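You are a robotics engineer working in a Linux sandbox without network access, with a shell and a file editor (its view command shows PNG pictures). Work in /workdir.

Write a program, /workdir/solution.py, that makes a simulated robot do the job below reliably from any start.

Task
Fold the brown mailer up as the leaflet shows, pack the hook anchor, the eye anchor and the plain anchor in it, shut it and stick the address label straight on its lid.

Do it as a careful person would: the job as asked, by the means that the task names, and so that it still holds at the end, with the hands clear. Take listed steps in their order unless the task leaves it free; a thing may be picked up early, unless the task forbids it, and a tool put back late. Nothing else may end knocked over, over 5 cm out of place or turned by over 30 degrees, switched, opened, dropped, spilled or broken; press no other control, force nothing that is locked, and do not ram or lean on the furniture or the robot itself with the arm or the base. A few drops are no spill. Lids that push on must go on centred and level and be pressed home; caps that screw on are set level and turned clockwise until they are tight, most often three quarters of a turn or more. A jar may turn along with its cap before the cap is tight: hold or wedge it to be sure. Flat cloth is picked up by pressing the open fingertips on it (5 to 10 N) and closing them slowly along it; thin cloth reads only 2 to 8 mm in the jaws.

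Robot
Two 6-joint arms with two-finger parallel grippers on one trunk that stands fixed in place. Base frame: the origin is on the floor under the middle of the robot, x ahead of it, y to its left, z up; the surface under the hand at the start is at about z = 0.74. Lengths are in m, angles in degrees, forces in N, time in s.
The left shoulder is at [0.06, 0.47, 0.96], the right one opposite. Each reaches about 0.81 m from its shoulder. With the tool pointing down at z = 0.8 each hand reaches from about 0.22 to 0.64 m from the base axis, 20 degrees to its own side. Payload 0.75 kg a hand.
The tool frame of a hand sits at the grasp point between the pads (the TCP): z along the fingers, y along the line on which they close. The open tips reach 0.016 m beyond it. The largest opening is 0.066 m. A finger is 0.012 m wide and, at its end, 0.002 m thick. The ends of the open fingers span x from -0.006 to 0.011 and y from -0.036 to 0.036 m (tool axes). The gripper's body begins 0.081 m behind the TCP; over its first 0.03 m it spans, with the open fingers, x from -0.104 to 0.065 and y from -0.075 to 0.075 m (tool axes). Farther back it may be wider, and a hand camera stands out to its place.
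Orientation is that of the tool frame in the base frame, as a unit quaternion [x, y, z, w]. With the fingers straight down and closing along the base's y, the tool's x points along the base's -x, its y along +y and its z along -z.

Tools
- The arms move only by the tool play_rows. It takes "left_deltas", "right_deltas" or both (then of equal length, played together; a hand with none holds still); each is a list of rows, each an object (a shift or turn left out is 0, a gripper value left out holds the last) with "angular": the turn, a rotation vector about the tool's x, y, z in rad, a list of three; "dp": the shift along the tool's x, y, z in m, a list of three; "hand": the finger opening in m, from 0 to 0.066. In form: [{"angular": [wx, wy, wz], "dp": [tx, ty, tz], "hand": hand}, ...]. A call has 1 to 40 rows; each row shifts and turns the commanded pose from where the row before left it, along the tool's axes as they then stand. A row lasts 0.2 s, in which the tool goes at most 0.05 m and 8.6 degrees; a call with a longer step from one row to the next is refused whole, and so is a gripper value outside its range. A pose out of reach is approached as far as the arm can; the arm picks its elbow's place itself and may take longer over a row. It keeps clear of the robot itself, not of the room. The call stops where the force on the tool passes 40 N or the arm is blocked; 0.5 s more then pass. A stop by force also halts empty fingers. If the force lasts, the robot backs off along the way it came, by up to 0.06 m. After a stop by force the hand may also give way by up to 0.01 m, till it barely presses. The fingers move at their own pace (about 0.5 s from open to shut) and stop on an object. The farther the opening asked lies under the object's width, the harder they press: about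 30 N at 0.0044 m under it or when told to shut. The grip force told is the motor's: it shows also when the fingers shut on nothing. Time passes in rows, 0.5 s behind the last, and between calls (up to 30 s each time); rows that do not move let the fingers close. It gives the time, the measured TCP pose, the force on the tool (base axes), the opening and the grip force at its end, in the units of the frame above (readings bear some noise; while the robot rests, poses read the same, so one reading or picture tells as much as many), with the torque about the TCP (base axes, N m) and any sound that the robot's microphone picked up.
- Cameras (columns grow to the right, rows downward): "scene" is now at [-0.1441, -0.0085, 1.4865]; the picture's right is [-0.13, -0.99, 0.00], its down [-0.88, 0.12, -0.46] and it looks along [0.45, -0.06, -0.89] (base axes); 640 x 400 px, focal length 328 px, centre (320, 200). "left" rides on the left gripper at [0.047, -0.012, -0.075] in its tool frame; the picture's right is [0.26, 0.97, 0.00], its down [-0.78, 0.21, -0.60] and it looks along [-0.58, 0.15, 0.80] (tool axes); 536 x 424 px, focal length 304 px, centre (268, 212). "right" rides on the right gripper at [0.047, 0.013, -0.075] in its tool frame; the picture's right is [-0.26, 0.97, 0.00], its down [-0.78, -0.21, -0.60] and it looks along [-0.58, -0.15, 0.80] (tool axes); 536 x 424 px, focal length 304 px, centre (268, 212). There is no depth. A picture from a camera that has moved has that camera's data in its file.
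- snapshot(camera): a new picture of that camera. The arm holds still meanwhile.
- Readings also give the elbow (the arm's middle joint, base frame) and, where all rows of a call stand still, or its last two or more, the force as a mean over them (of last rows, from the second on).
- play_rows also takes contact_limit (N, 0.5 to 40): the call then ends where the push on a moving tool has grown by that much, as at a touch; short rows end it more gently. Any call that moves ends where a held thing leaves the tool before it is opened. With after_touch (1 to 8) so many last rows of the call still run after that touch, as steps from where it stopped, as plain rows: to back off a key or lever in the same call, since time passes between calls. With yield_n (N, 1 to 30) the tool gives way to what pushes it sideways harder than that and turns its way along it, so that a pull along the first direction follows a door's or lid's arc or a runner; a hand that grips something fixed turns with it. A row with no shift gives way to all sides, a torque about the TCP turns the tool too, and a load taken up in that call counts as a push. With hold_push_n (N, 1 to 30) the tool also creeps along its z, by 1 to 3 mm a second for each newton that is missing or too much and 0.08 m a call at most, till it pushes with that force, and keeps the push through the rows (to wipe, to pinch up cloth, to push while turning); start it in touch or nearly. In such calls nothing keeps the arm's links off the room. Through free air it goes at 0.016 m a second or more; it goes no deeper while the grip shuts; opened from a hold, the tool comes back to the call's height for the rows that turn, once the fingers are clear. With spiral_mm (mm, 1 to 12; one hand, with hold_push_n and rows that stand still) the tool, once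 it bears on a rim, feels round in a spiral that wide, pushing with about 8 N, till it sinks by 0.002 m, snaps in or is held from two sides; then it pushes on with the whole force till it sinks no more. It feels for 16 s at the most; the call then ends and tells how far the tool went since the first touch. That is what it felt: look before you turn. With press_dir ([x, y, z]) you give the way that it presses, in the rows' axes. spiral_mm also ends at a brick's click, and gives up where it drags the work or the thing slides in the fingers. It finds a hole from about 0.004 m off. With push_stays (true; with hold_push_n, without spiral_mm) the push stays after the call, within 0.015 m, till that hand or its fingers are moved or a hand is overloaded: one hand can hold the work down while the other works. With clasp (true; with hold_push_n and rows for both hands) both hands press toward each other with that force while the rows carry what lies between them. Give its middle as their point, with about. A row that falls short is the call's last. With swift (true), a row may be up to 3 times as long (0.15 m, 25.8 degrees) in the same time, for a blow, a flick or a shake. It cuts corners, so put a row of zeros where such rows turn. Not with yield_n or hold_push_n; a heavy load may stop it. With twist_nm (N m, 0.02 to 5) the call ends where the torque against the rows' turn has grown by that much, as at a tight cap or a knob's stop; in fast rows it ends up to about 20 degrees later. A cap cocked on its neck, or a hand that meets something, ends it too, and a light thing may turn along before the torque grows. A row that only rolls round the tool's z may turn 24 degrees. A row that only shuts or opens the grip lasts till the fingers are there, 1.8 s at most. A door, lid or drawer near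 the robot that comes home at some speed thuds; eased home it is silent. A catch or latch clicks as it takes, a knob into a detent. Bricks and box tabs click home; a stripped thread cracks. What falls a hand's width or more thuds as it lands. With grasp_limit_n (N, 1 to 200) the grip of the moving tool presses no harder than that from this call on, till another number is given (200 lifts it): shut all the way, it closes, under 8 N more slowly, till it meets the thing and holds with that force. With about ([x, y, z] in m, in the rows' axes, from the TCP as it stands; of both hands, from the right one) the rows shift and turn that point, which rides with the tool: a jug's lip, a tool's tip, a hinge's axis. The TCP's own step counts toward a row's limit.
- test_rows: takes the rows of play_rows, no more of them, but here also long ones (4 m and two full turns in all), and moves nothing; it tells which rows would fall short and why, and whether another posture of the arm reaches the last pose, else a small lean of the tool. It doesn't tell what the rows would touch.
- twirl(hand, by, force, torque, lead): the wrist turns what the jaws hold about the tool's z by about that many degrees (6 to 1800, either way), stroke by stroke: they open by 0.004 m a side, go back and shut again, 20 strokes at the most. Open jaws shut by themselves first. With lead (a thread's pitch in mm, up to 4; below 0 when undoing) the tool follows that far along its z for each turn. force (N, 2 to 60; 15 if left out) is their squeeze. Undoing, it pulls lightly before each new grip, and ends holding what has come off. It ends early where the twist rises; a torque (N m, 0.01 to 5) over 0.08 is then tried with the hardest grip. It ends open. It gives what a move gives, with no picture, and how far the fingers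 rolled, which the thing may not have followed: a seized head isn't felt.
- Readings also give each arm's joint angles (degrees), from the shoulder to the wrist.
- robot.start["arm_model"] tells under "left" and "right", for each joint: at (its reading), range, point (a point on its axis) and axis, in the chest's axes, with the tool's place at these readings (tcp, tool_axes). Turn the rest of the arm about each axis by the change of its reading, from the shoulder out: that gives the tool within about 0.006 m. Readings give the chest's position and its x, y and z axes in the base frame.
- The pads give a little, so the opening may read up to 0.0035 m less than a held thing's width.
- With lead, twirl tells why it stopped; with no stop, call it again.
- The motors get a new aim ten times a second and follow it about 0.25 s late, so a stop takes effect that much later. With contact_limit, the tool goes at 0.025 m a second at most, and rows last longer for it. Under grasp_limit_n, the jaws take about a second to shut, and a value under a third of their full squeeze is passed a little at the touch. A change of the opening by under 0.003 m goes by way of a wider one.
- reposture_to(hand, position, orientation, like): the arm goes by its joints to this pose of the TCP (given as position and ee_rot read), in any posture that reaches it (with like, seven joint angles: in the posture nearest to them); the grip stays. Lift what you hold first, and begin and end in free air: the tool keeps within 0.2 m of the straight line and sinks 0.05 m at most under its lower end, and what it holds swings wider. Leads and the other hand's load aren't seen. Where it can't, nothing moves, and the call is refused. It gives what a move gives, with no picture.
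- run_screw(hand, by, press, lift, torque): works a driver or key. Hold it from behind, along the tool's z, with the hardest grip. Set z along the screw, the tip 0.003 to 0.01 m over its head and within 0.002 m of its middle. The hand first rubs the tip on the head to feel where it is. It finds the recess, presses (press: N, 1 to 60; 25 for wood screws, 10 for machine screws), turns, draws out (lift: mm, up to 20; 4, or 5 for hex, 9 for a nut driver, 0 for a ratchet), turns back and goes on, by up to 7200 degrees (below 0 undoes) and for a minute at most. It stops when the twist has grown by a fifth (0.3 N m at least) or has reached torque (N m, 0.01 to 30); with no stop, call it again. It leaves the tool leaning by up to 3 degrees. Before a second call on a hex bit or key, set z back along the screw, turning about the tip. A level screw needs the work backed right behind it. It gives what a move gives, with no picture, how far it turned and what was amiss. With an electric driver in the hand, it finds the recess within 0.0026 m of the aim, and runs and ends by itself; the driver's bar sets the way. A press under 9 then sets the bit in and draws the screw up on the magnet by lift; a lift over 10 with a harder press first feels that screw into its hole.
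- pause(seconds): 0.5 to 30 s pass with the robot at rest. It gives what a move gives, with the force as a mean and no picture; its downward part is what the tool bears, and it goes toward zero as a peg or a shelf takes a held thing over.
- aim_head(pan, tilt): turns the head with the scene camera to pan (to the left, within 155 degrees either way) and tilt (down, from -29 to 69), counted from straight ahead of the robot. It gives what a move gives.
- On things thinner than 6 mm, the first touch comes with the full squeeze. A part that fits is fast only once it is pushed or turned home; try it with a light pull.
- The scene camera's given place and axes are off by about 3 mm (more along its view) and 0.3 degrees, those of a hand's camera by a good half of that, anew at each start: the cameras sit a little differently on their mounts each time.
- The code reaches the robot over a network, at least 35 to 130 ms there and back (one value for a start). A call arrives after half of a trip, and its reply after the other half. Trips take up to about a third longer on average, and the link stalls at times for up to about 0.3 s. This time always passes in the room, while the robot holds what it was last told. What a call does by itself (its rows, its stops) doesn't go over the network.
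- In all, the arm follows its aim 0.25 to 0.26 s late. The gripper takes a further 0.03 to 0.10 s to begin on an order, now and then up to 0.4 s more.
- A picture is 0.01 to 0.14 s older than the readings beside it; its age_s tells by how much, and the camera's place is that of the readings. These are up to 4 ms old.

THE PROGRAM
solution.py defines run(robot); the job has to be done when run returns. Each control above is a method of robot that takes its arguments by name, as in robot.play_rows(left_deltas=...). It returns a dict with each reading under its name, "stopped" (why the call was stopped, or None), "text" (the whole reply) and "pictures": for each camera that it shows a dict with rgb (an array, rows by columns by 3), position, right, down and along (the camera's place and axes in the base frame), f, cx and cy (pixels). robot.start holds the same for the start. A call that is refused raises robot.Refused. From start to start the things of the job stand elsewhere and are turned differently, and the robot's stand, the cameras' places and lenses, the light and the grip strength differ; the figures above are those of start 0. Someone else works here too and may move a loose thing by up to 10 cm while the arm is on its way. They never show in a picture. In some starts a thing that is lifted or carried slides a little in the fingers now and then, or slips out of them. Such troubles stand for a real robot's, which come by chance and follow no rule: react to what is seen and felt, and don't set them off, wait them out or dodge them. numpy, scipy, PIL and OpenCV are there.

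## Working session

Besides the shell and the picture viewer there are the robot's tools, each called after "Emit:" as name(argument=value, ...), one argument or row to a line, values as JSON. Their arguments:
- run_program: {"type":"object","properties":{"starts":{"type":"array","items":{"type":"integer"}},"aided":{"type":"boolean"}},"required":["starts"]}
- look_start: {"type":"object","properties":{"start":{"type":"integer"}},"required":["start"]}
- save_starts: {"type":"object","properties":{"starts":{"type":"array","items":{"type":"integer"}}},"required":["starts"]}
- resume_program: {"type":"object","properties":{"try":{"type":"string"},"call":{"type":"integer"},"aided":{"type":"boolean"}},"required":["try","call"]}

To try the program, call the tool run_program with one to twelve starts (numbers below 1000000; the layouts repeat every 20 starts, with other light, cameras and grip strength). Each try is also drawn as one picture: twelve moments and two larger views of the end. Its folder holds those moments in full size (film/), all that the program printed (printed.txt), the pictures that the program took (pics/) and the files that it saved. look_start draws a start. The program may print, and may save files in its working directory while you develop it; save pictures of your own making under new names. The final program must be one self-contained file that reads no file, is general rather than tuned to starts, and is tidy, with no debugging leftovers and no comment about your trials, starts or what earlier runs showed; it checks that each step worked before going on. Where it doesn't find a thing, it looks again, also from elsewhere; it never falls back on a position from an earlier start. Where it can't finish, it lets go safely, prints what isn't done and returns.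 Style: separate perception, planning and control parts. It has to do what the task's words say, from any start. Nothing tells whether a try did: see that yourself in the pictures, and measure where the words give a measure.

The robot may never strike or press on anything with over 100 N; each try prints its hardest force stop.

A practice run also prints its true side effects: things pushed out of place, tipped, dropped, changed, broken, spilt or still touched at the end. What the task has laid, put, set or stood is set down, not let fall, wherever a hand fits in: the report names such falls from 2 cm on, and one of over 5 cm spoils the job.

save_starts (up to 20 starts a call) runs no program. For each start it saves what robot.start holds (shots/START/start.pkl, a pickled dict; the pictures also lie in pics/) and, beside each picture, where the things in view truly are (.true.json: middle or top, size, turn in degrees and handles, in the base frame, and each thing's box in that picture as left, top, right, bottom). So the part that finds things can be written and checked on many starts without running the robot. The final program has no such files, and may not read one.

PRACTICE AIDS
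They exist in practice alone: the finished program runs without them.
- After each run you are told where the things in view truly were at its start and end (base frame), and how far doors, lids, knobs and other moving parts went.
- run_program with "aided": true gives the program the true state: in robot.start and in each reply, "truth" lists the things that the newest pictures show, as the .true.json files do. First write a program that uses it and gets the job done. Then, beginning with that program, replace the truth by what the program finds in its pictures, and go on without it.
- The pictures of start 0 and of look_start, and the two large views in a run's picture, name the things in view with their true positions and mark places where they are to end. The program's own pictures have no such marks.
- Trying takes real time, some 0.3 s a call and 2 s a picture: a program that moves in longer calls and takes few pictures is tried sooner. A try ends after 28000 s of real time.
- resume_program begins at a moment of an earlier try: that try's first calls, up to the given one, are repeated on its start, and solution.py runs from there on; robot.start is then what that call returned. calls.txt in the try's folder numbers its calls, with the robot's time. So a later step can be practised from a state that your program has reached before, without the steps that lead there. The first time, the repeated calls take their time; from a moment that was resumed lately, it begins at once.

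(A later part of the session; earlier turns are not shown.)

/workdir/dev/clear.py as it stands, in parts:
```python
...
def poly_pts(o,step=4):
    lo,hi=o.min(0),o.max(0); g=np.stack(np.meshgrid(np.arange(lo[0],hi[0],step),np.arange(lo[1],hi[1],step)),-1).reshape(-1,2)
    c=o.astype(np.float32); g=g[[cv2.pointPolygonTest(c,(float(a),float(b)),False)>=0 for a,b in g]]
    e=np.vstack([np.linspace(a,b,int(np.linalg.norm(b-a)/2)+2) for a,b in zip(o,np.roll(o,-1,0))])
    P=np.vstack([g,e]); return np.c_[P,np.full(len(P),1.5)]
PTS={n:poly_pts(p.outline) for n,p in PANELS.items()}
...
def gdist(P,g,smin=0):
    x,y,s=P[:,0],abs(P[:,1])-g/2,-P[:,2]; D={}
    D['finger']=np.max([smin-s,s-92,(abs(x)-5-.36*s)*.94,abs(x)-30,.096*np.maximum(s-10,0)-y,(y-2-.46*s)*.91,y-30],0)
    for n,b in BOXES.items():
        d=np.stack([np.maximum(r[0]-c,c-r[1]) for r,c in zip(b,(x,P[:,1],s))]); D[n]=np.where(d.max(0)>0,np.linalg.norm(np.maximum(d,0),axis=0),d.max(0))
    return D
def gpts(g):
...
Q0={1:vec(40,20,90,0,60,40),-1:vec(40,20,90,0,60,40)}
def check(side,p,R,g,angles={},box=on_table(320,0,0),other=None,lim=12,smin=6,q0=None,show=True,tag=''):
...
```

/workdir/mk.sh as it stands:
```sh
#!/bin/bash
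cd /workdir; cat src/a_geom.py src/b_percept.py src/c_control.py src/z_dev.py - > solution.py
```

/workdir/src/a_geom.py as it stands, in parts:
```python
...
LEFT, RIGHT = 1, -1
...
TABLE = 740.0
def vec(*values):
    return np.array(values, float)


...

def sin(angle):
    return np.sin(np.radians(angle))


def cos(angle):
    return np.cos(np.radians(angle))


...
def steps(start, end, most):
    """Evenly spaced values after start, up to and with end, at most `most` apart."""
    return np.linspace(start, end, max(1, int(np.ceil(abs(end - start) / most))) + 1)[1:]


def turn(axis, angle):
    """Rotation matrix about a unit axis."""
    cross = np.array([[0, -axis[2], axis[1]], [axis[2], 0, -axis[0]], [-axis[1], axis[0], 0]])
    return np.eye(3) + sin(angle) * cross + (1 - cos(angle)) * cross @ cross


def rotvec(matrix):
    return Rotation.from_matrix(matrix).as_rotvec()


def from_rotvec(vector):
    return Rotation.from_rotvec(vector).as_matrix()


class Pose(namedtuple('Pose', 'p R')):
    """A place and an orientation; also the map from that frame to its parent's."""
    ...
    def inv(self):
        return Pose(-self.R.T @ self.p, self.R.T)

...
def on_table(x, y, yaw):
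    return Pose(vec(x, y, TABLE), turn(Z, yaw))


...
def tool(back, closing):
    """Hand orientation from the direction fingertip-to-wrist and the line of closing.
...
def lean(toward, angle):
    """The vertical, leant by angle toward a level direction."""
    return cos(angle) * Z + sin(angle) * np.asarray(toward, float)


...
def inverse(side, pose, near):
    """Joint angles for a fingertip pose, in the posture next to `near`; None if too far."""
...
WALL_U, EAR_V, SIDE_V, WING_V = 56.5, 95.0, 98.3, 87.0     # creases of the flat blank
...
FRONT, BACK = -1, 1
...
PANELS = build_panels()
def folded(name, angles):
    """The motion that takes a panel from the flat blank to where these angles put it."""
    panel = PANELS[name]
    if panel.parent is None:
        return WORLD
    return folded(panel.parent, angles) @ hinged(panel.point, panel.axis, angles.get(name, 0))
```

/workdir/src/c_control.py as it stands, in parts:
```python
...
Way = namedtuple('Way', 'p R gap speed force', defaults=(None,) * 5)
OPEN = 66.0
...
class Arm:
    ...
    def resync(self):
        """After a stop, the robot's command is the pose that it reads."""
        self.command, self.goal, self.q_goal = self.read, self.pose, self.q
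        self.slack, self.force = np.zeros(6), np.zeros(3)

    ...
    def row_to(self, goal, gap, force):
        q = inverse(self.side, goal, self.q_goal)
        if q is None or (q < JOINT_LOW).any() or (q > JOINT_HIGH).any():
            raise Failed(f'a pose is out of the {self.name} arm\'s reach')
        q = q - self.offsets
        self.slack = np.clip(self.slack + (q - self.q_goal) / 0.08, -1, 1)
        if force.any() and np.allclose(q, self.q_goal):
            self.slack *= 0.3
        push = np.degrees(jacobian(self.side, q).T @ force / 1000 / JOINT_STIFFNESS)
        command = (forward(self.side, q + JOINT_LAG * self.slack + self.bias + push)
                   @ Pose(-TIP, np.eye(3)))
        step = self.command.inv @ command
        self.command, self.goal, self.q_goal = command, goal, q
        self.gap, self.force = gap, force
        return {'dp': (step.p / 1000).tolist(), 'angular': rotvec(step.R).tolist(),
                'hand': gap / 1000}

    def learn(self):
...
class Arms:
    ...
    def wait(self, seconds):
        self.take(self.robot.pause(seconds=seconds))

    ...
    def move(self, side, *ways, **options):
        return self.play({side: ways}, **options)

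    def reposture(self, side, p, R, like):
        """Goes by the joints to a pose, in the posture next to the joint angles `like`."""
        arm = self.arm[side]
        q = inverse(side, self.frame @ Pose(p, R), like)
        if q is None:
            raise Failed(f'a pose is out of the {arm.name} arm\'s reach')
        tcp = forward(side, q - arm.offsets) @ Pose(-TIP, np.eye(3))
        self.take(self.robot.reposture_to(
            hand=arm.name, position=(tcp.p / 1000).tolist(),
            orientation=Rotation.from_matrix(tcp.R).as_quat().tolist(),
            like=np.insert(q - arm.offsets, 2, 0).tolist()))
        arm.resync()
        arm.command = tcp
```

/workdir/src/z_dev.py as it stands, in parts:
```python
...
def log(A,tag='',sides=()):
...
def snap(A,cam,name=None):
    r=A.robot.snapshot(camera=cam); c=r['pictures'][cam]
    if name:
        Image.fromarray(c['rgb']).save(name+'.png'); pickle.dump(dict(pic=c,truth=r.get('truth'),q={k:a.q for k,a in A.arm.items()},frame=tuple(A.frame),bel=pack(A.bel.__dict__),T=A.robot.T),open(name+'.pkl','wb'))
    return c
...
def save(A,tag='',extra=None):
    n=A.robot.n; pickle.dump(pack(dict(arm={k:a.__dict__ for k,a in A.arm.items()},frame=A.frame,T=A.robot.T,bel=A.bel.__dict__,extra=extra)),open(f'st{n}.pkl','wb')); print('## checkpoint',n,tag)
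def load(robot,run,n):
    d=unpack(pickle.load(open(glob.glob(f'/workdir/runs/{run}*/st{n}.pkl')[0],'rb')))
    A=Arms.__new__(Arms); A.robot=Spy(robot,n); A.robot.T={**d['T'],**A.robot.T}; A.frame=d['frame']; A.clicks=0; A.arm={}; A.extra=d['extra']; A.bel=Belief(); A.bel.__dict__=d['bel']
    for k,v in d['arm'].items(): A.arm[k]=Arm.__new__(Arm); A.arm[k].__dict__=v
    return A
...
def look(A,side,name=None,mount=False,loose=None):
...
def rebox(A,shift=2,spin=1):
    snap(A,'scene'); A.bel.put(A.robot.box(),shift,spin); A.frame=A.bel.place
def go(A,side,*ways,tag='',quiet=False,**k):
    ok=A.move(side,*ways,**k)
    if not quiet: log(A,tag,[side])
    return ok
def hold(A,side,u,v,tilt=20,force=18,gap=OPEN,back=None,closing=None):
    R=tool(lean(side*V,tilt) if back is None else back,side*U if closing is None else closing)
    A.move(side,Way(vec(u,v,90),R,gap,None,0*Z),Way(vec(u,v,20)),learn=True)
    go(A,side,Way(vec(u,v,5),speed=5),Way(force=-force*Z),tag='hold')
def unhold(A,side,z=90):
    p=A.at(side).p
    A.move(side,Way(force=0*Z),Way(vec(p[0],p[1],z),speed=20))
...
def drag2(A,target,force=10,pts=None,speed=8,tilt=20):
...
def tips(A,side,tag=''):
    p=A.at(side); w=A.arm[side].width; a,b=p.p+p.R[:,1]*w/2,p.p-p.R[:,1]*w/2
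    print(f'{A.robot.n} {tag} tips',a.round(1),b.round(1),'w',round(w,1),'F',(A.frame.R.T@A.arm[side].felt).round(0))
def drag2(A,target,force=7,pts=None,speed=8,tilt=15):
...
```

```bash
cd /workdir; cat >> src/z_dev.py <<'E'
def nip(A,side,edge,out,angle,closing=1,sidelean=0,clear=3,squeeze=6,press=15,tag='nip'):
    ax=np.cross(out,Z)
    def R(a): return turn(ax,a)@tool(lean(ax,sidelean),closing*out)
    def P(a,w,z=0): return heel+turn(ax,a)@out*w/2+z*Z
    heel=edge+(clear-OPEN)*out+3*Z; a0=-2.6
    A.move(side,Way(P(a0,OPEN,50),R(a0),OPEN,None,0*Z),Way(P(a0,OPEN,18)),learn=True,grasp_limit_n=squeeze)
    look(A,side)
    A.move(side,Way(P(a0,OPEN,8),R(a0)),learn=True)
    A.move(side,Way(P(a0,OPEN,1),speed=3),Way(force=-press*Z))
    A.arm[side].gap=54
    A.move(side,Way(P(a0,63,0)),Way(),Way(),Way(),*[Way(P(a,62.5),R(a)) for a in steps(a0,angle,3)],Way(),Way()); tips(A,side,tag); log(A)
    A.arm[side].gap=OPEN
    go(A,side,Way(),Way(),Way(force=0*Z),Way(P(angle,62,25)+5*out,speed=8),Way(P(angle/2,62,60),R(angle/2)),tag='free',grasp_limit_n=200)
E
./mk.sh <<'E'
def run(robot):
    A=load(robot,'018',12)
    drag2(A,on_table(340,25,0))
    save(A,'P1')
    A.move(RIGHT,Way(vec(-80,-118,70)))
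    hold(A,LEFT,25,30,gap=0,back=lean(V,35),closing=V)
    nip(A,RIGHT,vec(-80,-148,0),-V,25,closing=-1,tag='ear')
    rebox(A); log(A,'nipped'); save(A)
    side=RIGHT; ear=('ear',FRONT,side); out=-V; hinge=vec(-80,-95,1.5)
    def Rr(th,ph,psi): return folded(ear,{'front':th,ear:ph}).R@tool(cos(psi)*side*V-sin(psi)*U,Z)
    def G(th,ph,psi): return folded(ear,{'front':th,ear:ph})(vec(-80,side*118,1.5)),Rr(th,ph,psi)
    R=Rr(15,45,15); g=36; off=R[:,1]*g/2
    s=hinge+65*out+off
    A.move(side,Way(s+110*Z,None,g),grasp_limit_n=200)
    A.reposture(side,s+90*Z,R,vec(46,28,136,127,32,-65)); print(A.arm[side].q); A.arm[side].bias[3:]=0
    A.move(side,Way(s+50*Z,R),Way(s+14*Z),learn=True)
    look(A,side)
    go(A,side,Way(s+5*Z,R),learn=True,tag='low')
    go(A,side,Way(s+0.5*Z,speed=3),Way(hinge+48*out+off+0.5*Z,speed=3),tag='under')
    def P(a,r): return hinge+r*(cos(a)*out+sin(a)*Z)+1.5*(sin(a)*out-cos(a)*Z)+off
    go(A,side,*[Way(P(a,r),speed=6) for a,r in ((15,45),(30,38),(45,24))],tag='scoop')
    go(A,side,Way(G(0,48,15)[0],gap=4,speed=4),Way(*G(15,45,15),gap=0,speed=4),Way(),Way(),tag='pinch')
    snap(A,'right','pinch'); save(A,'pinched')
    for a in ((30,44,25),(50,32,35),(70,20,45),(90,-4,55),(110,-20,55),(130,-28,55),(156,-28,55)):
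        go(A,side,Way(*G(*a),speed=4),tag=str(a))
    A.wait(6); snap(A,'scene','s150'); snap(A,'right','r150'); log(A,'held',[side])
    go(A,side,*[Way(*G(*a),speed=6) for a in ((130,-25,55),(110,-15,55),(90,0,55))],tag='back')
    p,R=G(90,0,55)
    go(A,side,Way(gap=30),Way(),Way(p-50*R[:,2],speed=10),tag='out')
    snap(A,'scene','end'); log(A,'end'); save(A,'end')
E
```

```text
(no output)
```

Emit:
resume_program(
  try="018_start18",
  call=12,
  aided=true,
)

```text
start 18: the program ran to its end; ended at 77 s after 36 calls; force stops 0; side effects: parcel is still touched; picture: runs/029_start18/film.png
truly, at the start (base frame, m): brown mailer middle [0.323, -0.007, 0.741], turned -89.0 degrees; hook anchor middle [0.396, -0.319, 0.755], turned -90.0 degrees; brown mailer inside top [0.327, -0.006, 0.743], turned -89.0 degrees; eye anchor middle [0.461, -0.319, 0.755], turned -90.0 degrees; plain anchor middle [0.527, -0.3, 0.756], turned -90.0 degrees; address label middle [0.493, 0.302, 0.815], turned -59.0 degrees; brown mailer left outer wall middle [0.321, 0.121, 0.741], turned to -0.0 degrees (shut 90.0, open 0.0); brown mailer left wall top middle [0.321, 0.153, 0.741], turned to 0.0 degrees (shut 90.0, open 0.0); brown mailer left back ear middle [0.406, 0.114, 0.741], turned to 0.0 degrees (shut 90.0, open 0.0); brown mailer left inner wall middle [0.321, 0.185, 0.741], turned to 0.0 degrees (shut 90.0, open 0.0); brown mailer left front ear middle [0.237, 0.112, 0.741], turned to -0.0 degrees (shut 90.0, open 0.0); brown mailer back wall middle [0.408, -0.006, 0.741], turned to -0.0 degrees (shut 90.0, open 0.0); brown mailer front wall middle [0.237, -0.007, 0.741], turned to 0.0 degrees (shut 90.0, open 0.0); brown mailer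 left lid wing middle [0.492, 0.104, 0.741], turned to 0.0 degrees (shut 90.0, open 0.0); brown mailer lid middle [0.492, -0.005, 0.741], turned to -0.0 degrees (shut 90.0, open 0.0); brown mailer right inner wall middle [0.325, -0.198, 0.741], turned to 0.0 degrees (shut 90.0, open 0.0)
truly, at the end (base frame, m): brown mailer middle [0.342, 0.026, 0.741], turned -90.0 degrees; hook anchor middle [0.396, -0.319, 0.755], turned -90.0 degrees; brown mailer inside top [0.346, 0.026, 0.743], turned -90.0 degrees; plain anchor middle [0.527, -0.3, 0.756], turned -90.0 degrees; brown mailer right front ear middle [0.283, -0.094, 0.769], turned to 0.5 degrees (shut 90.0, open 0.0); brown mailer back wall middle [0.427, 0.025, 0.742], turned to 0.1 degrees (shut 90.0, open 0.0); brown mailer right wall top middle [0.34, -0.134, 0.742], turned to 0.2 degrees (shut 90.0, open 0.0); brown mailer left outer wall middle [0.342, 0.153, 0.742], turned to 0.1 degrees (shut 90.0, open 0.0); brown mailer right inner wall middle [0.34, -0.166, 0.742], turned to -0.0 degrees (shut 90.0, open 0.0); brown mailer left back ear middle [0.427, 0.145, 0.742], turned to 0.2 degrees (shut 90.0, open 0.0); brown mailer right outer wall middle [0.341, -0.102, 0.742], turned to 0.2 degrees (shut 90.0, open 0.0); brown mailer front wall middle [0.283, 0.026, 0.77], turned to 86.9 degrees (shut 90.0, open 0.0); brown mailer left front ear middle [0.278, 0.145, 0.769], turned to -13.9 degrees (shut 90.0, open 0.0); brown mailer left wall top middle [0.343, 0.186, 0.742], turned to 0.2 degrees (shut 90.0, open 0.0); brown mailer lid middle [0.511, 0.025, 0.742], turned to -0.0 degrees (shut 90.0, open 0.0); brown mailer left inner wall middle [0.343, 0.217, 0.742], turned to 0.0 degrees (shut 90.0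, open 0.0)
truly, parts that move: brown mailer left outer wall turns from 90 (shut) to 0 (open) degrees: -0 at the start, -0 to 0.2 on the way, 0.1 at the end; brown mailer left wall top turns from 90 (shut) to 0 (open) degrees: 0 at the start, 0 to 0.2 on the way, 0.2 at the end; brown mailer left back ear turns from 90 (shut) to 0 (open) degrees: 0 at the start, 0 to 0.2 on the way, 0.2 at the end; brown mailer left inner wall turns from 90 (shut) to 0 (open) degrees: 0 at the start, 0 to 0 on the way, 0 at the end; brown mailer left front ear turns from 90 (shut) to 0 (open) degrees: -0 at the start, -29.4 to -0 on the way, -13.9 at the end; brown mailer back wall turns from 90 (shut) to 0 (open) degrees: -0 at the start, -0 to 0.8 on the way, 0.1 at the end; brown mailer front wall turns from 90 (shut) to 0 (open) degrees: 0 at the start, 0 to 147.3 on the way, 86.9 at the end; brown mailer left lid wing turns from 90 (shut) to 0 (open) degrees: 0 at the start, 0 to 0.1 on the way, 0.1 at the end
14 dragged l(4,119,4) e(4,4,0) F(0,2,9) w0.0 r(3,-117,4) e(3,-2,1) F(2,4,5) w0.1 |  box(4,-1,1 y1 t0)
## checkpoint 16 P1
19 hold l(27,32,4) e(2,2,-1) F(1,-4,15) w0.0 |  box(0,1,1 y0 t0)
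21 look r 0.76 133 tipshift [ 1.5 -0.6  0.3] box-true [-0.1 -1.8  0.1] -0.5
24 ear tips [-79.3 -85.5   5.4] [ -79.3 -139.5   29.2] w 59.0 F [-0. -7. 20.]
24  | rfe=31 box(0,2,1 y0 t0)
25 free r(-80,-115,69) e(0,0,-1) F(5,10,-3) w65.9 | rfe=10 box(0,2,1 y0 t0)
26 nipped | rfe=10 box(0,0,1 y0 t0)
## checkpoint 26 
[ 44.7  10.7 135.1  93.1  26.4 -28.5]
30 look r 0.69 93 tipshift [2.4 1.  0.1] box-true [-0.3 -1.7  0.1] -0.7
31 low r(-81,-150,17) e(-4,-2,-2) F(2,0,3) w36.1 | rfe=10 box(0,2,1 y1 t0)
32 under r(-70,-134,15) e(7,-4,1) F(-6,-17,17) w35.7 | rfe=10 box(0,2,1 y1 t0)
33 scoop r(-76,-100,27) e(0,-0,-3) F(-4,-7,4) w36.2 | rfe=42 box(0,2,1 y1 t0)
34 pinch r(-79,-108,21) e(-4,3,-3) F(-0,3,-11) w2.2 | F=7 rfe=46 box(-1,3,2 y-0 t0)
## checkpoint 35 pinched
36 (30, 44, 25) r(-77,-108,23) e(-8,4,-4) F(-1,4,-9) w4.0 | F=13 rfe=48 box(-2,3,2 y-0 t0)
37 (50, 32, 35) r(-74,-110,25) e(-12,5,-2) F(-1,6,-0) w6.7 | F=22 rfe=42 box(-2,3,2 y-0 t1)
38 (70, 20, 45) r(-61,-115,23) e(-3,1,-3) F(-5,0,-5) w2.3 | F=65 rfe=22 box(-2,3,2 y-1 t0)
39 (90, -4, 55) r(-62,-118,20) e(-4,0,-5) F(-1,-3,-8) w1.8 | F=88 rfe=-2 box(-2,3,1 y-1 t0)
40 (110, -20, 55) r(-62,-117,21) e(-6,-0,-5) F(-10,-7,3) w1.8 | F=109 rfe=-18 box(-2,3,1 y-1 t0)
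41 (130, -28, 55) r(-57,-116,23) e(-8,-1,-4) F(-11,-7,4) w2.0 | F=130 rfe=-26 box(-2,3,1 y-1 t0)
42 (156, -28, 55) r(-51,-116,22) e(-12,-0,1) F(-15,-11,12) w3.0 | F=147 lfe=-26 rfe=-26 box(-2,3,1 y-0 t0)
45 held r(-51,-115,22) e(-12,-0,1) F(-13,-9,12) w2.7 | F=147 lfe=-29 rfe=-27 box(-2,4,1 y-0 t0)
46 back r(-59,-118,20) e(-3,0,-5) F(7,8,-9) w2.1 | F=90 lfe=-14 box(-1,4,1 y-0 t0)
47 out r(-57,-148,64) e(-1,-2,-2) F(4,6,-6) w29.9 | F=87 lfe=-14 box(-1,4,1 y-0 t0)
48 end | F=87 lfe=-14 box(-1,4,1 y-0 t0)
## checkpoint 48 end
```

```bash
cd /workdir; cat > dev/f2.py <<'E'
exec(open('/workdir/dev/clear.py').read())
def ear_way(end,side,ph,r=38,z=25):
    hinge=vec(end*WALL_U,side*EAR_V,0); d=cos(ph)*side*V-sin(ph)*end*U; n=sin(ph)*side*V+cos(ph)*end*U
    if end==BACK: el=np.interp(ph,(0,90,155),(40,48,55)); yw=np.interp(ph,(0,50,155),(0,0,28))
    else: el=np.interp(ph,(0,155),(60,65)); yw=0
    R=turn(Z,side*yw)@tool(lean(side*V,90-el),side*U)
    return hinge+r*d+z*Z,n,R
for side,box,q in ((RIGHT,on_table(340,25,0),vec(30,50,80,-130,-70,150)),(LEFT,on_table(330,-90,0),None)):
  ang={'front':87,'back':87}
  for end in (BACK,FRONT):
    ear=('ear',end,side)
    for ph in (-10,0,30,60,90,120,140,155):
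        p,n,R=ear_way(end,side,ph)
        ang[ear]=ph
        P=folded(ear,ang)(PTS[ear])
        for o in np.arange(0,30,.5):
            if gdist(Pose(p+o*n,R).inv(P),0,0)['finger'].min()>1.5: break
        _,q=check(side,p+o*n,R,0,ang,box,q0=q,tag=f'{end} {ph} o={o}',lim=15)
    ang[ear]=90
E
python3 dev/f2.py
```

```text
1 -10 o=20.0 [  83. -129.   25.] q [ 29  40 104 -96 -42  49] ear+-:finger=0
1 0 o=16.0 [  72. -133.   25.] q [ 29  39 107 -94 -42  47] ear+-:finger=0
1 30 o=10.0 [  46. -133.   25.] q [ 32  36 112 -93 -39  47] ear+-:finger=0
1 60 o=6.0 [  27. -119.   25.] q [ 37  34 114 -89 -33  49] ear+-:finger=0 wing-:housing=4
1 90 o=5.0 [  18. -100.   25.] q [ 43  33 115 -82 -23  53] lid:housing=11 flap:housing=15 ear+-:finger=1 wing-:rail=8
1 120 o=5.0 [ 21. -80.  25.] q [ 48  33 111 -87 -14  68] lid:housing=3 flap:housing=3 ear+-:finger=2 wing-:rail=-7
1 140 o=4.5 [ 29. -69.  25.] q [  50   34  108 -107  -10   95] back:finger=14 lid:housing=-5 flap:housing=-5 ear+-:finger=0 wing-:rail=-15
1 155 o=5.5 [ 35. -63.  25.] q [  52   35  105 -135   -8  127] back:finger=8 lid:housing=-10 flap:housing=-11 ear+-:finger=0 wing-:rail=-16
-1 -10 o=19.5 [ -82. -129.   25.] q [  53   23  126 -108  -19   76] ear--:finger=0 plate=3
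-1 0 o=16.5 [ -73. -133.   25.] q [  51   24  125 -110  -19   76] ear--:finger=0 plate=12
-1 30 o=14.0 [ -50. -135.   25.] q [  48   25  122 -119  -22   83] ear--:finger=0
-1 60 o=9.5 [ -28. -122.   25.] q [  47   28  115 -128  -24   92] ear--:finger=0 wing-:rail=15
-1 90 o=6.0 [ -18. -101.   25.] q [  49   31  109 -136  -26  101] ear--:finger=1 ear+-:finger=13 wing-:rail=4
-1 120 o=9.0 [-19. -84.  25.] q [  51   32  105 -142  -27  109] lid:rail=8 ear--:finger=0 ear+-:finger=10 wing-:rail=4
-1 140 o=11.5 [-23. -73.  25.] q [  52   33  104 -145  -27  113] front:finger=13 lid:rail=9 ear--:finger=0 ear+-:finger=12 wing-:rail=8
-1 155 o=12.0 [-30. -66.  25.] q [  54   33  103 -147  -27  116] front:finger=6 ear--:finger=0 wing-:rail=15
1 -10 o=20.0 [ 83. 129.  25.] q [ 37  44  96 -96 -38  57] ear++:finger=0
1 0 o=16.0 [ 72. 133.  25.] q [ 38  42  99 -93 -37  54] ear++:finger=0
1 30 o=10.0 [ 46. 133.  25.] q [ 41  39 104 -92 -34  55] ear++:finger=0
1 60 o=7.0 [ 27. 120.  25.] q [ 45  38 105 -91 -28  59] ear++:finger=1 wing+:housing=4
1 90 o=5.0 [ 18. 100.  25.] q [ 51  37 105 -90 -19  68] lid:housing=11 flap:housing=15 ear++:finger=1 wing+:rail=8
1 120 o=4.5 [21. 80. 25.] q [  55   38  100 -113  -11  100] lid:housing=3 flap:housing=3 ear++:finger=1 wing+:rail=-8
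1 140 o=5.0 [28. 69. 25.] q [  57   40   95 -148  -10  140] back:finger=15 lid:housing=-5 flap:housing=-5 ear++:finger=0 wing+:rail=-15
1 155 o=5.0 [36. 63. 25.] q [  57   41   91 -168  -13  165] back:finger=8 lid:housing=-10 flap:housing=-11 ear++:finger=0 wing+:rail=-16
-1 -10 o=19.5 [-82. 129.  25.] q [  60   29  114 -124  -18   99] ear-+:finger=0 plate=2
-1 0 o=16.5 [-73. 133.  25.] q [  59   29  114 -125  -18   98] ear-+:finger=0 plate=2
-1 30 o=14.0 [-50. 135.  25.] q [  56   30  111 -131  -21  102] ear-+:finger=0
-1 60 o=9.5 [-28. 122.  25.] q [  55   33  104 -139  -25  109] ear-+:finger=0 wing+:rail=15
-1 90 o=6.0 [-18. 101.  25.] q [  55   36   97 -146  -28  117] ear-+:finger=1 ear++:finger=13 wing+:rail=4
-1 120 o=9.0 [-19.  84.  25.] q [  57   38   93 -151  -30  124] lid:rail=8 ear-+:finger=0 ear++:finger=10 wing+:rail=4
-1 140 o=11.5 [-23.  73.  25.] q [  58   40   90 -154  -31  128] front:finger=13 lid:rail=9 ear-+:finger=0 ear++:finger=12 wing+:rail=8
-1 155 o=12.0 [-30.  66.  25.] q [  59   40   89 -156  -31  131] front:finger=6 ear-+:finger=0 wing+:rail=15
```

```bash
cd /workdir; cat > dev/opt.py <<'E'
exec(open('/workdir/dev/clear.py').read())
from multiprocessing import Pool
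PTC={n:poly_pts(p.outline,9) for n,p in PANELS.items()}
G0={g:gpts(g) for g in (0,)}
def cloud(angles,skip=()): return np.vstack([folded(n,angles)(PTC[n]) for n in PANELS if n not in skip])
def ori(side,az,ln,roll):
    """az: level direction of the lean, 0 = outward, + toward the front; roll 0: closing=side*U like"""
    d=cos(az)*side*V-sin(az)*U
    return turn(np.cross(Z,d),ln)@turn(Z,side*roll)@tool(Z,side*U)
def world_clear(box,T,g=0):
    if g not in G0: G0[g]=gpts(g)
    G=G0[g]; far=G[:,2]<-30; W=(box@T)(G)
    return min(W[far,2].min()-TABLE,np.maximum(W[:,0]-180,W[:,2]-830).min(),np.max([W[:,1]+230,W[:,2]-np.where(W[:,1]<-255,775,757),240-W[:,0]],0).min(),np.max([190-W[:,1],W[:,2]-817,345-W[:,0]],0).min())
def touch(p,n,R,P,g=0):
    lo,hi=-10,40
    for _ in range(7):
        o=(lo+hi)/2
        if min(d.min() for d in gdist(Pose(p+o*n,R).inv(P),g,0).values())>1.5: hi=o
        else: lo=o
    return hi
E
cat > dev/f3.py <<'E'
exec(open('/workdir/dev/opt.py').read())
import itertools
end=int(sys.argv[1]); side=RIGHT; box=on_table(340,25,0); ear=('ear',end,side)
ang={'front':88,'back':88}
if len(sys.argv)>2: ang['ear',-end,side]=90
C=cloud(ang,[ear]); C=C[C[:,2]>6]
E_={ph:folded(ear,{**ang,ear:ph})(PTC[ear]) for ph in (-8,30,60,90,125,157)}
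def ev(a):
    R=ori(side,*a); m=99; os=[]; qs=[]; q=Q0[side]; ms=[]
    for ph,P in E_.items():
        hinge=vec(end*WALL_U,side*EAR_V,0); d=cos(ph)*side*V-sin(ph)*end*U; n=sin(ph)*side*V+cos(ph)*end*U
        p=hinge+42*d+27*Z
        o=0
        while o<36 and min(x.min() for x in gdist(Pose(p+o*n,R).inv(P),0,0).values())<1.5: o+=2
        T=Pose(p+o*n,R); os.append(o)
        ms.append(min(min(x.min() for x in gdist(T.inv(C),0,0).values())-1.5,world_clear(box,T)))
        q=inverse(side,box@T,q)
        if q is None: return -99,a
        qs.append(q)
    return min(ms)-max(0,max(os)-24),a,os,np.round(ms),np.round(qs[0]),np.round(qs[-1])
L=list(itertools.product((-20,0,20,40,60,80),(10,20,30,40,50),range(-180,180,30)))
with Pool(2) as p: Rs=p.map(ev,L)
for r in sorted(Rs,key=lambda r:-r[0])[:14]: print(*r)
E
time python3 dev/f3.py 1; python3 dev/f3.py -1 1
```

```text
-7.051342133837252 (0, 50, 90) [18, 10, 4, 2, 4, 10] [12. 12.  6. 10. -6. -7.] [ 28.  40. 104.  84.  43. -41.] [ 41.  40. 104.  93.  36. -41.]
-8.758518864309835 (20, 50, 120) [28, 12, 8, 2, 2, 6] [ 8.  8. 10. 11.  5. -5.] [ 33.  37. 113. 114.  30. -43.] [ 47.  37. 112. 133.  24. -51.]
-9.215907144939791 (20, 50, -60) [28, 12, 8, 2, 2, 6] [ 7.  9. 14. 13.  7. -5.] [ 34.  36. 114. -64. -30. -44.] [ 48.  37. 113. -45. -24. -52.]
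-9.440533921683073 (0, 50, -90) [18, 10, 4, 2, 4, 10] [12. 12. 14.  9. -9. -6.] [ 29.  40. 106.  85.  42. 137.] [ 41.  40. 106.  95.  35. 138.]
-9.673665845082596 (-20, 50, -120) [14, 6, 2, 2, 6, 24] [  8.   8.   6.  -6.  -6. -10.] [ 26.  46.  92.  64.  58. 132.] [ 38.  44.  96.  72.  50. 133.]
-11.406731645147584 (40, 40, -120) [36, 18, 8, 6, 6, 4] [ 2. 12. 17. 10. 10.  1.] [ 42.  33. 112. 135.   8.  58.] [ 56.  35. 109. 227.   5. -22.]
-12.372465194640881 (20, 50, 30) [26, 10, 6, 6, 4, 4] [ 14.  18.  22.  12.   2. -10.] [ 34.  36. 114. -65. -30.  47.] [ 47.  37. 111. -48. -23.  41.]
-12.684156467704426 (0, 40, -90) [18, 12, 6, 2, 6, 12] [ -1.   2.   7.  -5. -13.  -8.] [ 32.  37. 103.  67.  36. 156.] [ 44.  38. 102.  71.  29. 163.]
-13.212758985331078 (0, 30, -90) [18, 14, 8, 4, 8, 12] [-12. -10.   4. -13. -13.  -8.] [ 35.  36.  99.  45.  35. 180.] [ 47.  38.  96.  42.  30. 193.]
-13.219826668654498 (0, 40, -120) [20, 10, 4, 4, 4, 14] [ -1.  11.  -4.  -9. -11. -13.] [ 32.  37. 103.  67.  36. 126.] [ 44.  38. 103.  72.  29. 132.]
-13.387423246240047 (20, 40, -90) [24, 16, 8, 4, 2, 6] [ -6.  12.  19.   5.  -3. -13.] [ 36.  34. 111.  88.  21. 135.] [ 49.  35. 107.  93.  13. 140.]
-13.411519774409427 (0, 30, -120) [20, 12, 6, 6, 8, 16] [-12.   2. -11. -13. -12. -13.] [ 35.  37.  99.  45.  35. 150.] [ 47.  37.  97.  43.  30. 162.]
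-13.484000888126616 (0, 50, -120) [22, 10, 4, 2, 4, 12] [  6.   5.  10.  -3. -13. -11.] [ 28.  40. 105.  84.  43. 108.] [ 41.  40. 106.  95.  35. 107.]
-13.702972334988122 (-20, 40, -120) [16, 8, 4, 4, 8, 24] [  6.   2.  -2. -10.  -9. -14.] [ 30.  43.  91.  53.  52. 143.] [ 41.  41.  94.  58.  45. 148.]
6.102540378443905 (0, 30, -90) [18, 14, 8, 4, 8, 12] [ 6.  6. 24.  8.  7.  6.] [ 52.  23. 127.  74.  19. 163.] [ 53.  33. 106.  48.  24. 191.]
5.890697025178527 (0, 20, -90) [18, 16, 12, 6, 12, 14] [19. 19. 25.  8.  6.  9.] [ 56.  23. 121.  31.  22. 208.] [ 55.  34.  99.  21.  32. 218.]
5.866096170971819 (60, 10, -180) [12, 16, 16, 16, 22, 18] [13. 22. 18. 11.  6.  7.] [ 63.  25. 114. -10.  33. 161.] [ 61.  37.  90.  -7.  44. 156.]
5.866096170971819 (60, 10, 0) [12, 16, 16, 16, 22, 18] [14. 22. 18. 11.  6.  7.] [ 63.  26. 112. -10.  34. -19.] [ 62.  38.  88.  -7.  45. -23.]
5.714062642764349 (40, 10, 0) [14, 16, 16, 14, 20, 16] [16. 26. 20.  9.  6.  6.] [ 62.  25. 113.  -4.  32. -25.] [ 60.  37.  90.  -3.  43. -28.]
5.408274836833769 (40, 10, -180) [14, 16, 16, 14, 20, 16] [15. 25. 20.  9.  5.  6.] [ 61.  25. 115.  -4.  31. 154.] [ 60.  37.  92.  -3.  42. 152.]
5.392227544120609 (20, 20, -90) [14, 14, 10, 8, 16, 16] [ 7.  7. 17. 10.  7.  5.] [  59.   22.  123.   14.   16. -134.] [  58.   33.  101.    9.   26. -129.]
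5.281259917916251 (80, 10, -180) [12, 18, 18, 18, 24, 20] [14. 19. 17. 11.  5.  8.] [ 64.  26. 111. -14.  37. 165.] [ 62.  39.  88. -11.  48. 159.]
5.281259917916249 (80, 10, 0) [12, 18, 18, 18, 24, 20] [14. 19. 17. 11.  5.  8.] [ 65.  27. 110. -13.  38. -15.] [ 63.  40.  86. -11.  49. -21.]
5.2492295840142145 (20, 10, -60) [20, 16, 12, 16, 14, 20] [16. 21. 26. 14.  9.  5.] [ 61.  25. 115.   3.  31. -92.] [ 59.  37.  91.   3.  42. -93.]
5.23676594103519 (0, 10, -120) [22, 16, 16, 14, 14, 18] [21. 24. 22.  9.  5.  7.] [ 59.  25. 115.  10.  32. 201.] [ 57.  37.  90.   8.  44. 202.]
4.924824765719534 (0, 10, -60) [22, 16, 12, 16, 14, 16] [18. 21. 24.  9.  8.  5.] [ 59.  25. 114.   9.  33. -98.] [ 58.  38.  89.   8.  45. -97.]
4.8944707661180855 (40, 10, -90) [14, 16, 14, 14, 20, 18] [19. 19. 18.  9.  5.  9.] [  62.   25.  115.   -4.   31. -115.] [  60.   37.   91.   -3.   42. -118.]
4.802961369252983 (20, 10, -90) [16, 18, 14, 12, 18, 16] [23. 23. 19.  8.  5. 10.] [  60.   25.  115.    3.   31. -122.] [  59.   37.   91.    3.   42. -123.]
real	0m9.130s
user	0m16.173s
sys	0m0.177s
```

```bash
cd /workdir; cat > dev/f4.py <<'E'
exec(open('/workdir/dev/opt.py').read())
import itertools
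end=1; side=RIGHT; box=on_table(340,25,0); ear=('ear',end,side)
ang={'front':88,'back':88}
C=cloud(ang,[ear]); C=C[C[:,2]>6]
PH=(-8,20,45,70,100,130,157)
E_={ph:folded(ear,{**ang,ear:ph})(PTC[ear]) for ph in PH}
def ev(a):
    R=ori(side,*a); out=[]
    for ph,P in E_.items():
        hinge=vec(end*WALL_U,side*EAR_V,0); d=cos(ph)*side*V-sin(ph)*end*U; n=sin(ph)*side*V+cos(ph)*end*U
        p=hinge+42*d+27*Z
        o=0
        while o<36 and min(x.min() for x in gdist(Pose(p+o*n,R).inv(P),0,0).values())<1.5: o+=2
        T=Pose(p+o*n,R); D=gdist(T.inv(C),0,0); f=D.pop('finger').min()-1.5
        m=min(min(x.min() for x in D.values())-1.5,world_clear(box,T),2*f)
        q=inverse(side,box@T,Q0[side])
        out.append((min(m,15)-max(0,o-22)-max(0,15-abs(q[4]))/2,o,m,q))
    return out
L=list(itertools.product((-20,0,20,40,60,80,100),(10,20,30,40,50),range(-180,180,30)))
with Pool(2) as p: Rs=p.map(ev,L)
RR=np.array([ori(side,*a) for a in L]); Dm=np.degrees(np.arccos(np.clip((np.einsum('iab,jab->ij',RR,RR)-1)/2,-1,1)))
S=np.array([[x[0] for x in r] for r in Rs])
for name,mask in (('all',np.ones(len(L),bool)),('roll-90',np.array([a[2] in(-120,-90,-60) for a in L])),('roll0',np.array([a[2] in(-30,0,30) for a in L])),('roll90',np.array([a[2] in(60,90,120) for a in L]))):
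    c=np.where(mask[:,None],np.maximum(0,15-S)**2,1e6); best=c[:,0]; bp=[]
    for k in range(1,len(PH)):
        M=best[:,None]+(Dm/6)**2; bp.append(M.argmin(0)); best=M.min(0)+c[:,k]
    i=best.argmin(); path=[i]
    for b in bp[::-1]: path.append(b[path[-1]])
    print(name,best.min())
    for k,i in enumerate(path[::-1]): print('  ',PH[k],L[i],Rs[i][k][1],round(Rs[i][k][2]),np.round(Rs[i][k][3]))
E
time python3 dev/f4.py
```

```text
all 58.46644248736834
   -8 (0, 50, -90) 18 12 [ 29.  40. 106.  85.  42. 137.]
   20 (0, 50, -90) 12 12 [ 30.  37. 112.  90.  42. 132.]
   45 (20, 40, -90) 12 25 [ 41.  30. 120. 108.  19. 118.]
   70 (40, 40, -90) 8 19 [  53.   29.  122. -171.   11.   43.]
   100 (60, 30, -90) 8 15 [ 60.  32. 109. -50.  19. -75.]
   130 (80, 30, -90) 8 13 [ 65.  38.  97. -44.  36. -81.]
   157 (100, 30, -90) 8 13 [ 66.  45.  81. -38.  53. -91.]
roll-90 58.46644248736834
   -8 (0, 50, -90) 18 12 [ 29.  40. 106.  85.  42. 137.]
   20 (0, 50, -90) 12 12 [ 30.  37. 112.  90.  42. 132.]
   45 (20, 40, -90) 12 25 [ 41.  30. 120. 108.  19. 118.]
   70 (40, 40, -90) 8 19 [  53.   29.  122. -171.   11.   43.]
   100 (60, 30, -90) 8 15 [ 60.  32. 109. -50.  19. -75.]
   130 (80, 30, -90) 8 13 [ 65.  38.  97. -44.  36. -81.]
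   157 (100, 30, -90) 8 13 [ 66.  45.  81. -38.  53. -91.]
roll0 141.45389739476187
   -8 (0, 50, 0) 16 21 [ 29.  39. 105. -96. -42.  48.]
   20 (0, 50, 0) 10 17 [ 30.  37. 112. -90. -41.  43.]
   45 (20, 40, 0) 12 20 [ 41.  30. 119. -75. -19.  31.]
   70 (40, 40, 0) 10 16 [ 52.  29. 122.   8. -10. -46.]
   100 (60, 30, 0) 8 18 [ 60.  32. 108. -48.  20.  13.]
   130 (80, 30, 0) 8 20 [ 65.  38.  96. -43.  36.   8.]
   157 (100, 30, 0) 6 5 [ 66.  46.  79. -37.  53.  -2.]
roll90 535.103995217015
   -8 (0, 40, 120) 20 15 [ 31.  38. 101.  66.  37.   7.]
   20 (40, 50, 120) 22 13 [ 43.  32. 125. -12. -27.  86.]
   45 (40, 50, 120) 16 14 [ 47.  31. 128.  -5. -29.  82.]
   70 (20, 50, 120) 6 14 [ 42.  33. 124. -44. -31. 121.]
   100 (20, 50, 120) 2 11 [ 46.  34. 121. -42. -28. 122.]
   130 (20, 50, 120) 4 5 [ 47.  35. 116. -43. -26. 125.]
   157 (40, 50, 120) 2 -4 [ 55.  36. 113.  12. -20.  72.]
real	0m12.715s
user	0m22.662s
sys	0m0.186s
```

```bash
cd /workdir; cat >> src/z_dev.py <<'E'
def ori(side,az,ln,roll):
    d=cos(az)*side*V-sin(az)*U
    return turn(np.cross(Z,d),ln)@turn(Z,side*roll)@tool(Z,side*U)
def ear_pt(end,side,ph,o,r=42,z=27):
    hinge=vec(end*WALL_U,side*EAR_V,0); d=cos(ph)*side*V-sin(ph)*end*U; n=sin(ph)*side*V+cos(ph)*end*U
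    return hinge+r*d+z*Z+o*n
NORMAL=vec(45,25,110,0,45,45)
E
./mk.sh <<'E'
def run(robot):
    A=load(robot,'029',48)
    side=RIGHT
    A.move(side,Way(vec(0,-150,130)))
    A.reposture(side,vec(80,-118,80),tool(Z,V),NORMAL); A.arm[side].bias[3:]=0
    unhold(A,LEFT,30); hold(A,LEFT,5,20,gap=0,back=lean(V,20),closing=V)
    nip(A,RIGHT,vec(80,-148,0),-V,25,closing=-1,tag='ear')
    ear=('ear',BACK,side); out=-V; hinge=vec(80,-95,1.5)
    def Rr(th,ph,psi=35): return folded(ear,{'back':th,ear:ph}).R@tool(cos(psi)*side*V+sin(psi)*U,Z)
    def G(th,ph): return folded(ear,{'back':th,ear:ph})(vec(80,side*118,1.5)),Rr(th,ph)
    R=Rr(25,45); g=36; off=R[:,1]*g/2
    s=hinge+65*out+off
    A.move(side,Way(s+110*Z,None,g),grasp_limit_n=200)
    A.reposture(side,s+90*Z,R,vec(30,50,80,-130,-70,150)); A.arm[side].bias[3:]=0
    A.move(side,Way(s+50*Z,R),Way(s+14*Z),learn=True)
    look(A,side)
    go(A,side,Way(s+5*Z,R),learn=True,tag='low')
    def P(a,r): return hinge+r*(cos(a)*out+sin(a)*Z)+1.5*(sin(a)*out-cos(a)*Z)+off
    go(A,side,Way(s+0.5*Z,speed=3),Way(hinge+48*out+off+0.5*Z,speed=3),*[Way(P(a,r),speed=6) for a,r in ((15,45),(30,38),(45,24))],tag='scoop')
    go(A,side,Way(G(0,48)[0],gap=4,speed=4),Way(*G(20,42),gap=0,speed=4),Way(),Way(),tag='pinch')
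    go(A,side,Way(*G(50,18),speed=4),tag='50')
    unhold(A,LEFT,40); hold(A,LEFT,-20,204,gap=0,back=lean(V,10),closing=V)
    go(A,side,*[Way(*G(*a),speed=4) for a in ((70,5),(90,0),(110,-5),(130,-15),(140,-20),(155,-28))],tag='155')
    A.wait(6); snap(A,'scene','s150'); log(A,'held',[side])
    go(A,side,*[Way(*G(th,ph),speed=6) for th,ph in ((130,-15),(110,-5),(90,0))],tag='back')
    p,R=G(90,0)
    go(A,side,Way(gap=30),Way(),Way(p-50*R[:,2],speed=10),tag='out')
    rebox(A,1,.5); log(A,'walls'); save(A,'walls')
    R=ori(side,0,50,0)
    A.move(side,Way(vec(85,-165,55),R,0),Way(ear_pt(BACK,side,-10,20)),learn=True)
    look(A,side)
    go(A,side,*[Way(ear_pt(BACK,side,ph,o),R,speed=8) for ph,o in ((0,14),(20,10),(45,6),(70,4),(95,4))],tag='push1')
    go(A,side,Way(ear_pt(BACK,side,50,12)),Way(vec(20,-175,80)),tag='out')
    R=ori(side,80,30,0)
    A.reposture(side,vec(10,-150,90),R,NORMAL); A.arm[side].bias[3:]=0
    A.move(side,Way(ear_pt(BACK,side,35,14,z=70),R),learn=True)
    look(A,side)
    for aa in (((35,14),(70,10),(100,8)),((130,8),),((155,6),)): go(A,side,*[Way(ear_pt(BACK,side,ph,o),R,speed=8) for ph,o in aa],tag='push2')
    A.wait(4); log(A)
    go(A,side,*[Way(ear_pt(BACK,side,ph,o),R,speed=12) for ph,o in ((130,8),(100,8),(75,10))],Way(ear_pt(BACK,side,75,10,z=75)),tag='free')
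    R=ori(side,70,10,0)
    A.move(side,Way(ear_pt(FRONT,side,-10,16,z=75),R),learn=True)
    look(A,side)
    for aa in (((-10,16),(10,15),(30,16),(60,16),(90,16)),((125,20),),((155,18),)): go(A,side,*[Way(ear_pt(FRONT,side,ph,o),R,speed=8) for ph,o in aa],tag='push')
    A.wait(4); log(A)
    go(A,side,*[Way(ear_pt(FRONT,side,ph,o),R,speed=12) for ph,o in ((125,20),(100,18),(75,18))],Way(ear_pt(FRONT,side,75,18,z=75)),tag='free')
    rebox(A,1,.5); log(A,'ears'); save(A,'ears')
E
```

```text
(no output)
```

Emit:
resume_program(
  try="029_start18",
  call=48,
  aided=true,
)

```text
start 18: the program crashed; ended at 82 s after 4 calls; force stops 0; side effects: none; picture: runs/030_start18/film.png
truly, at the start (base frame, m): brown mailer middle [0.323, -0.007, 0.741], turned -89.0 degrees; hook anchor middle [0.396, -0.319, 0.755], turned -90.0 degrees; brown mailer inside top [0.327, -0.006, 0.743], turned -89.0 degrees; eye anchor middle [0.461, -0.319, 0.755], turned -90.0 degrees; plain anchor middle [0.527, -0.3, 0.756], turned -90.0 degrees; address label middle [0.493, 0.302, 0.815], turned -59.0 degrees; brown mailer left outer wall middle [0.321, 0.121, 0.741], turned to -0.0 degrees (shut 90.0, open 0.0); brown mailer left wall top middle [0.321, 0.153, 0.741], turned to 0.0 degrees (shut 90.0, open 0.0); brown mailer left back ear middle [0.406, 0.114, 0.741], turned to 0.0 degrees (shut 90.0, open 0.0); brown mailer left inner wall middle [0.321, 0.185, 0.741], turned to 0.0 degrees (shut 90.0, open 0.0); brown mailer left front ear middle [0.237, 0.112, 0.741], turned to -0.0 degrees (shut 90.0, open 0.0); brown mailer back wall middle [0.408, -0.006, 0.741], turned to -0.0 degrees (shut 90.0, open 0.0); brown mailer front wall middle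 [0.237, -0.007, 0.741], turned to 0.0 degrees (shut 90.0, open 0.0); brown mailer left lid wing middle [0.492, 0.104, 0.741], turned to 0.0 degrees (shut 90.0, open 0.0); brown mailer lid middle [0.492, -0.005, 0.741], turned to -0.0 degrees (shut 90.0, open 0.0); brown mailer right inner wall middle [0.325, -0.198, 0.741], turned to 0.0 degrees (shut 90.0, open 0.0)
truly, at the end (base frame, m): brown mailer middle [0.342, 0.025, 0.741], turned -90.0 degrees; hook anchor middle [0.396, -0.319, 0.755], turned -90.0 degrees; brown mailer inside top [0.346, 0.025, 0.743], turned -90.0 degrees; eye anchor middle [0.461, -0.319, 0.755], turned -90.0 degrees; plain anchor middle [0.527, -0.3, 0.756], turned -90.0 degrees; brown mailer back wall middle [0.427, 0.025, 0.742], turned to 0.0 degrees (shut 90.0, open 0.0); brown mailer right back ear middle [0.425, -0.095, 0.742], turned to 0.1 degrees (shut 90.0, open 0.0); brown mailer left outer wall middle [0.342, 0.153, 0.742], turned to 0.1 degrees (shut 90.0, open 0.0); brown mailer front wall middle [0.283, 0.025, 0.77], turned to 86.7 degrees (shut 90.0, open 0.0); brown mailer left back ear middle [0.426, 0.144, 0.742], turned to 0.1 degrees (shut 90.0, open 0.0); brown mailer left front ear middle [0.278, 0.145, 0.769], turned to -13.3 degrees (shut 90.0, open 0.0); brown mailer right outer wall middle [0.341, -0.102, 0.742], turned to 0.0 degrees (shut 90.0, open 0.0); brown mailer right lid wing middle [0.511, -0.084, 0.742], turned to 0.1 degrees (shut 90.0, open 0.0); brown mailer left wall top middle [0.342, 0.185, 0.742], turned to 0.2 degrees (shut 90.0, open 0.0); brown mailer right wall top middle [0.341, -0.135, 0.742], turned to 0.2 degrees (shut 90.0, open 0.0); brown mailer right inner wall middle [0.34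, -0.167, 0.742], turned to -0.0 degrees (shut 90.0, open 0.0)
truly, parts that move: brown mailer left outer wall turns from 90 (shut) to 0 (open) degrees: -0 at the start, -0 to 0.3 on the way, 0.1 at the end; brown mailer left wall top turns from 90 (shut) to 0 (open) degrees: 0 at the start, 0 to 0.2 on the way, 0.2 at the end; brown mailer left back ear turns from 90 (shut) to 0 (open) degrees: 0 at the start, 0 to 0.1 on the way, 0.1 at the end; brown mailer left inner wall turns from 90 (shut) to 0 (open) degrees: 0 at the start, 0 to 0 on the way, 0 at the end; brown mailer left front ear turns from 90 (shut) to 0 (open) degrees: -0 at the start, -28.2 to -0 on the way, -13.3 at the end; brown mailer back wall turns from 90 (shut) to 0 (open) degrees: -0 at the start, -0 to 0.6 on the way, 0 at the end; brown mailer front wall turns from 90 (shut) to 0 (open) degrees: 0 at the start, 0 to 147.1 on the way, 86.7 at the end; brown mailer left lid wing turns from 90 (shut) to 0 (open) degrees: 0 at the start, 0 to 0 on the way, 0 at the end
Traceback (most recent call last):
  File "solution.py", line 892, in run
    unhold(A,LEFT,30); hold(A,LEFT,5,20,gap=0,back=lean(V,20),closing=V)
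                       ~~~~^^^^^^^^^^^^^^^^^^^^^^^^^^^^^^^^^^^^^^^^^^^^^
  File "solution.py", line 785, in hold
    A.move(side,Way(vec(u,v,90),R,gap,None,0*Z),Way(vec(u,v,20)),learn=True)
    ~~~~~~^^^^^^^^^^^^^^^^^^^^^^^^^^^^^^^^^^^^^^^^^^^^^^^^^^^^^^^^^^^^^^^^^^
  File "solution.py", line 674, in move
    return self.play({side: ways}, **options)
           ~~~~~~~~~^^^^^^^^^^^^^^^^^^^^^^^^^
  File "solution.py", line 663, in play
    reply = self.take(self.robot.play_rows(**deltas, **options))
                      ~~~~~~~~~~~~~~~~~~~~^^^^^^^^^^^^^^^^^^^^^
  File "solution.py", line 707, in g
    r=f(**a); s.n+=1; s.note(r); s.last=r
Refused: row 4 steps farther than a row can; nothing moved
```

```bash
cd /workdir; python3 - <<'E'
import re
s=open('src/c_control.py').read()
s=s.replace("""        step = self.command.inv @ command
        self.command, self.goal, self.q_goal = command, goal, q
        self.gap, self.force = gap, force
        return {'dp': (step.p / 1000).tolist(), 'angular': rotvec(step.R).tolist(),
                'hand': gap / 1000}
""","""        step = self.command.inv @ command
        shift, spin = at_most(step.p, 49), at_most(rotvec(step.R), np.radians(8.5))
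        self.command = self.command @ Pose(shift, from_rotvec(spin))
        self.goal, self.q_goal, self.gap, self.force = goal, q, gap, force
        return {'dp': (shift / 1000).tolist(), 'angular': spin.tolist(), 'hand': gap / 1000}
""")
s=s.replace("""        arm.resync()
        arm.command = tcp""","""        arm.resync()
        arm.command, arm.bias[3:] = tcp, 0""")
open('src/c_control.py','w').write(s)
s=open('src/a_geom.py').read()
s=s.replace("""def sin(angle):""","""def at_most(v, length):
    return v * min(1, length / max(np.linalg.norm(v), 1e-9))


def sin(angle):""")
open('src/a_geom.py','w').write(s)
E
sed -n '/^def run/,$p' solution.py > /tmp/r.py; ./mk.sh < /tmp/r.py
```

```text
(no output)
```

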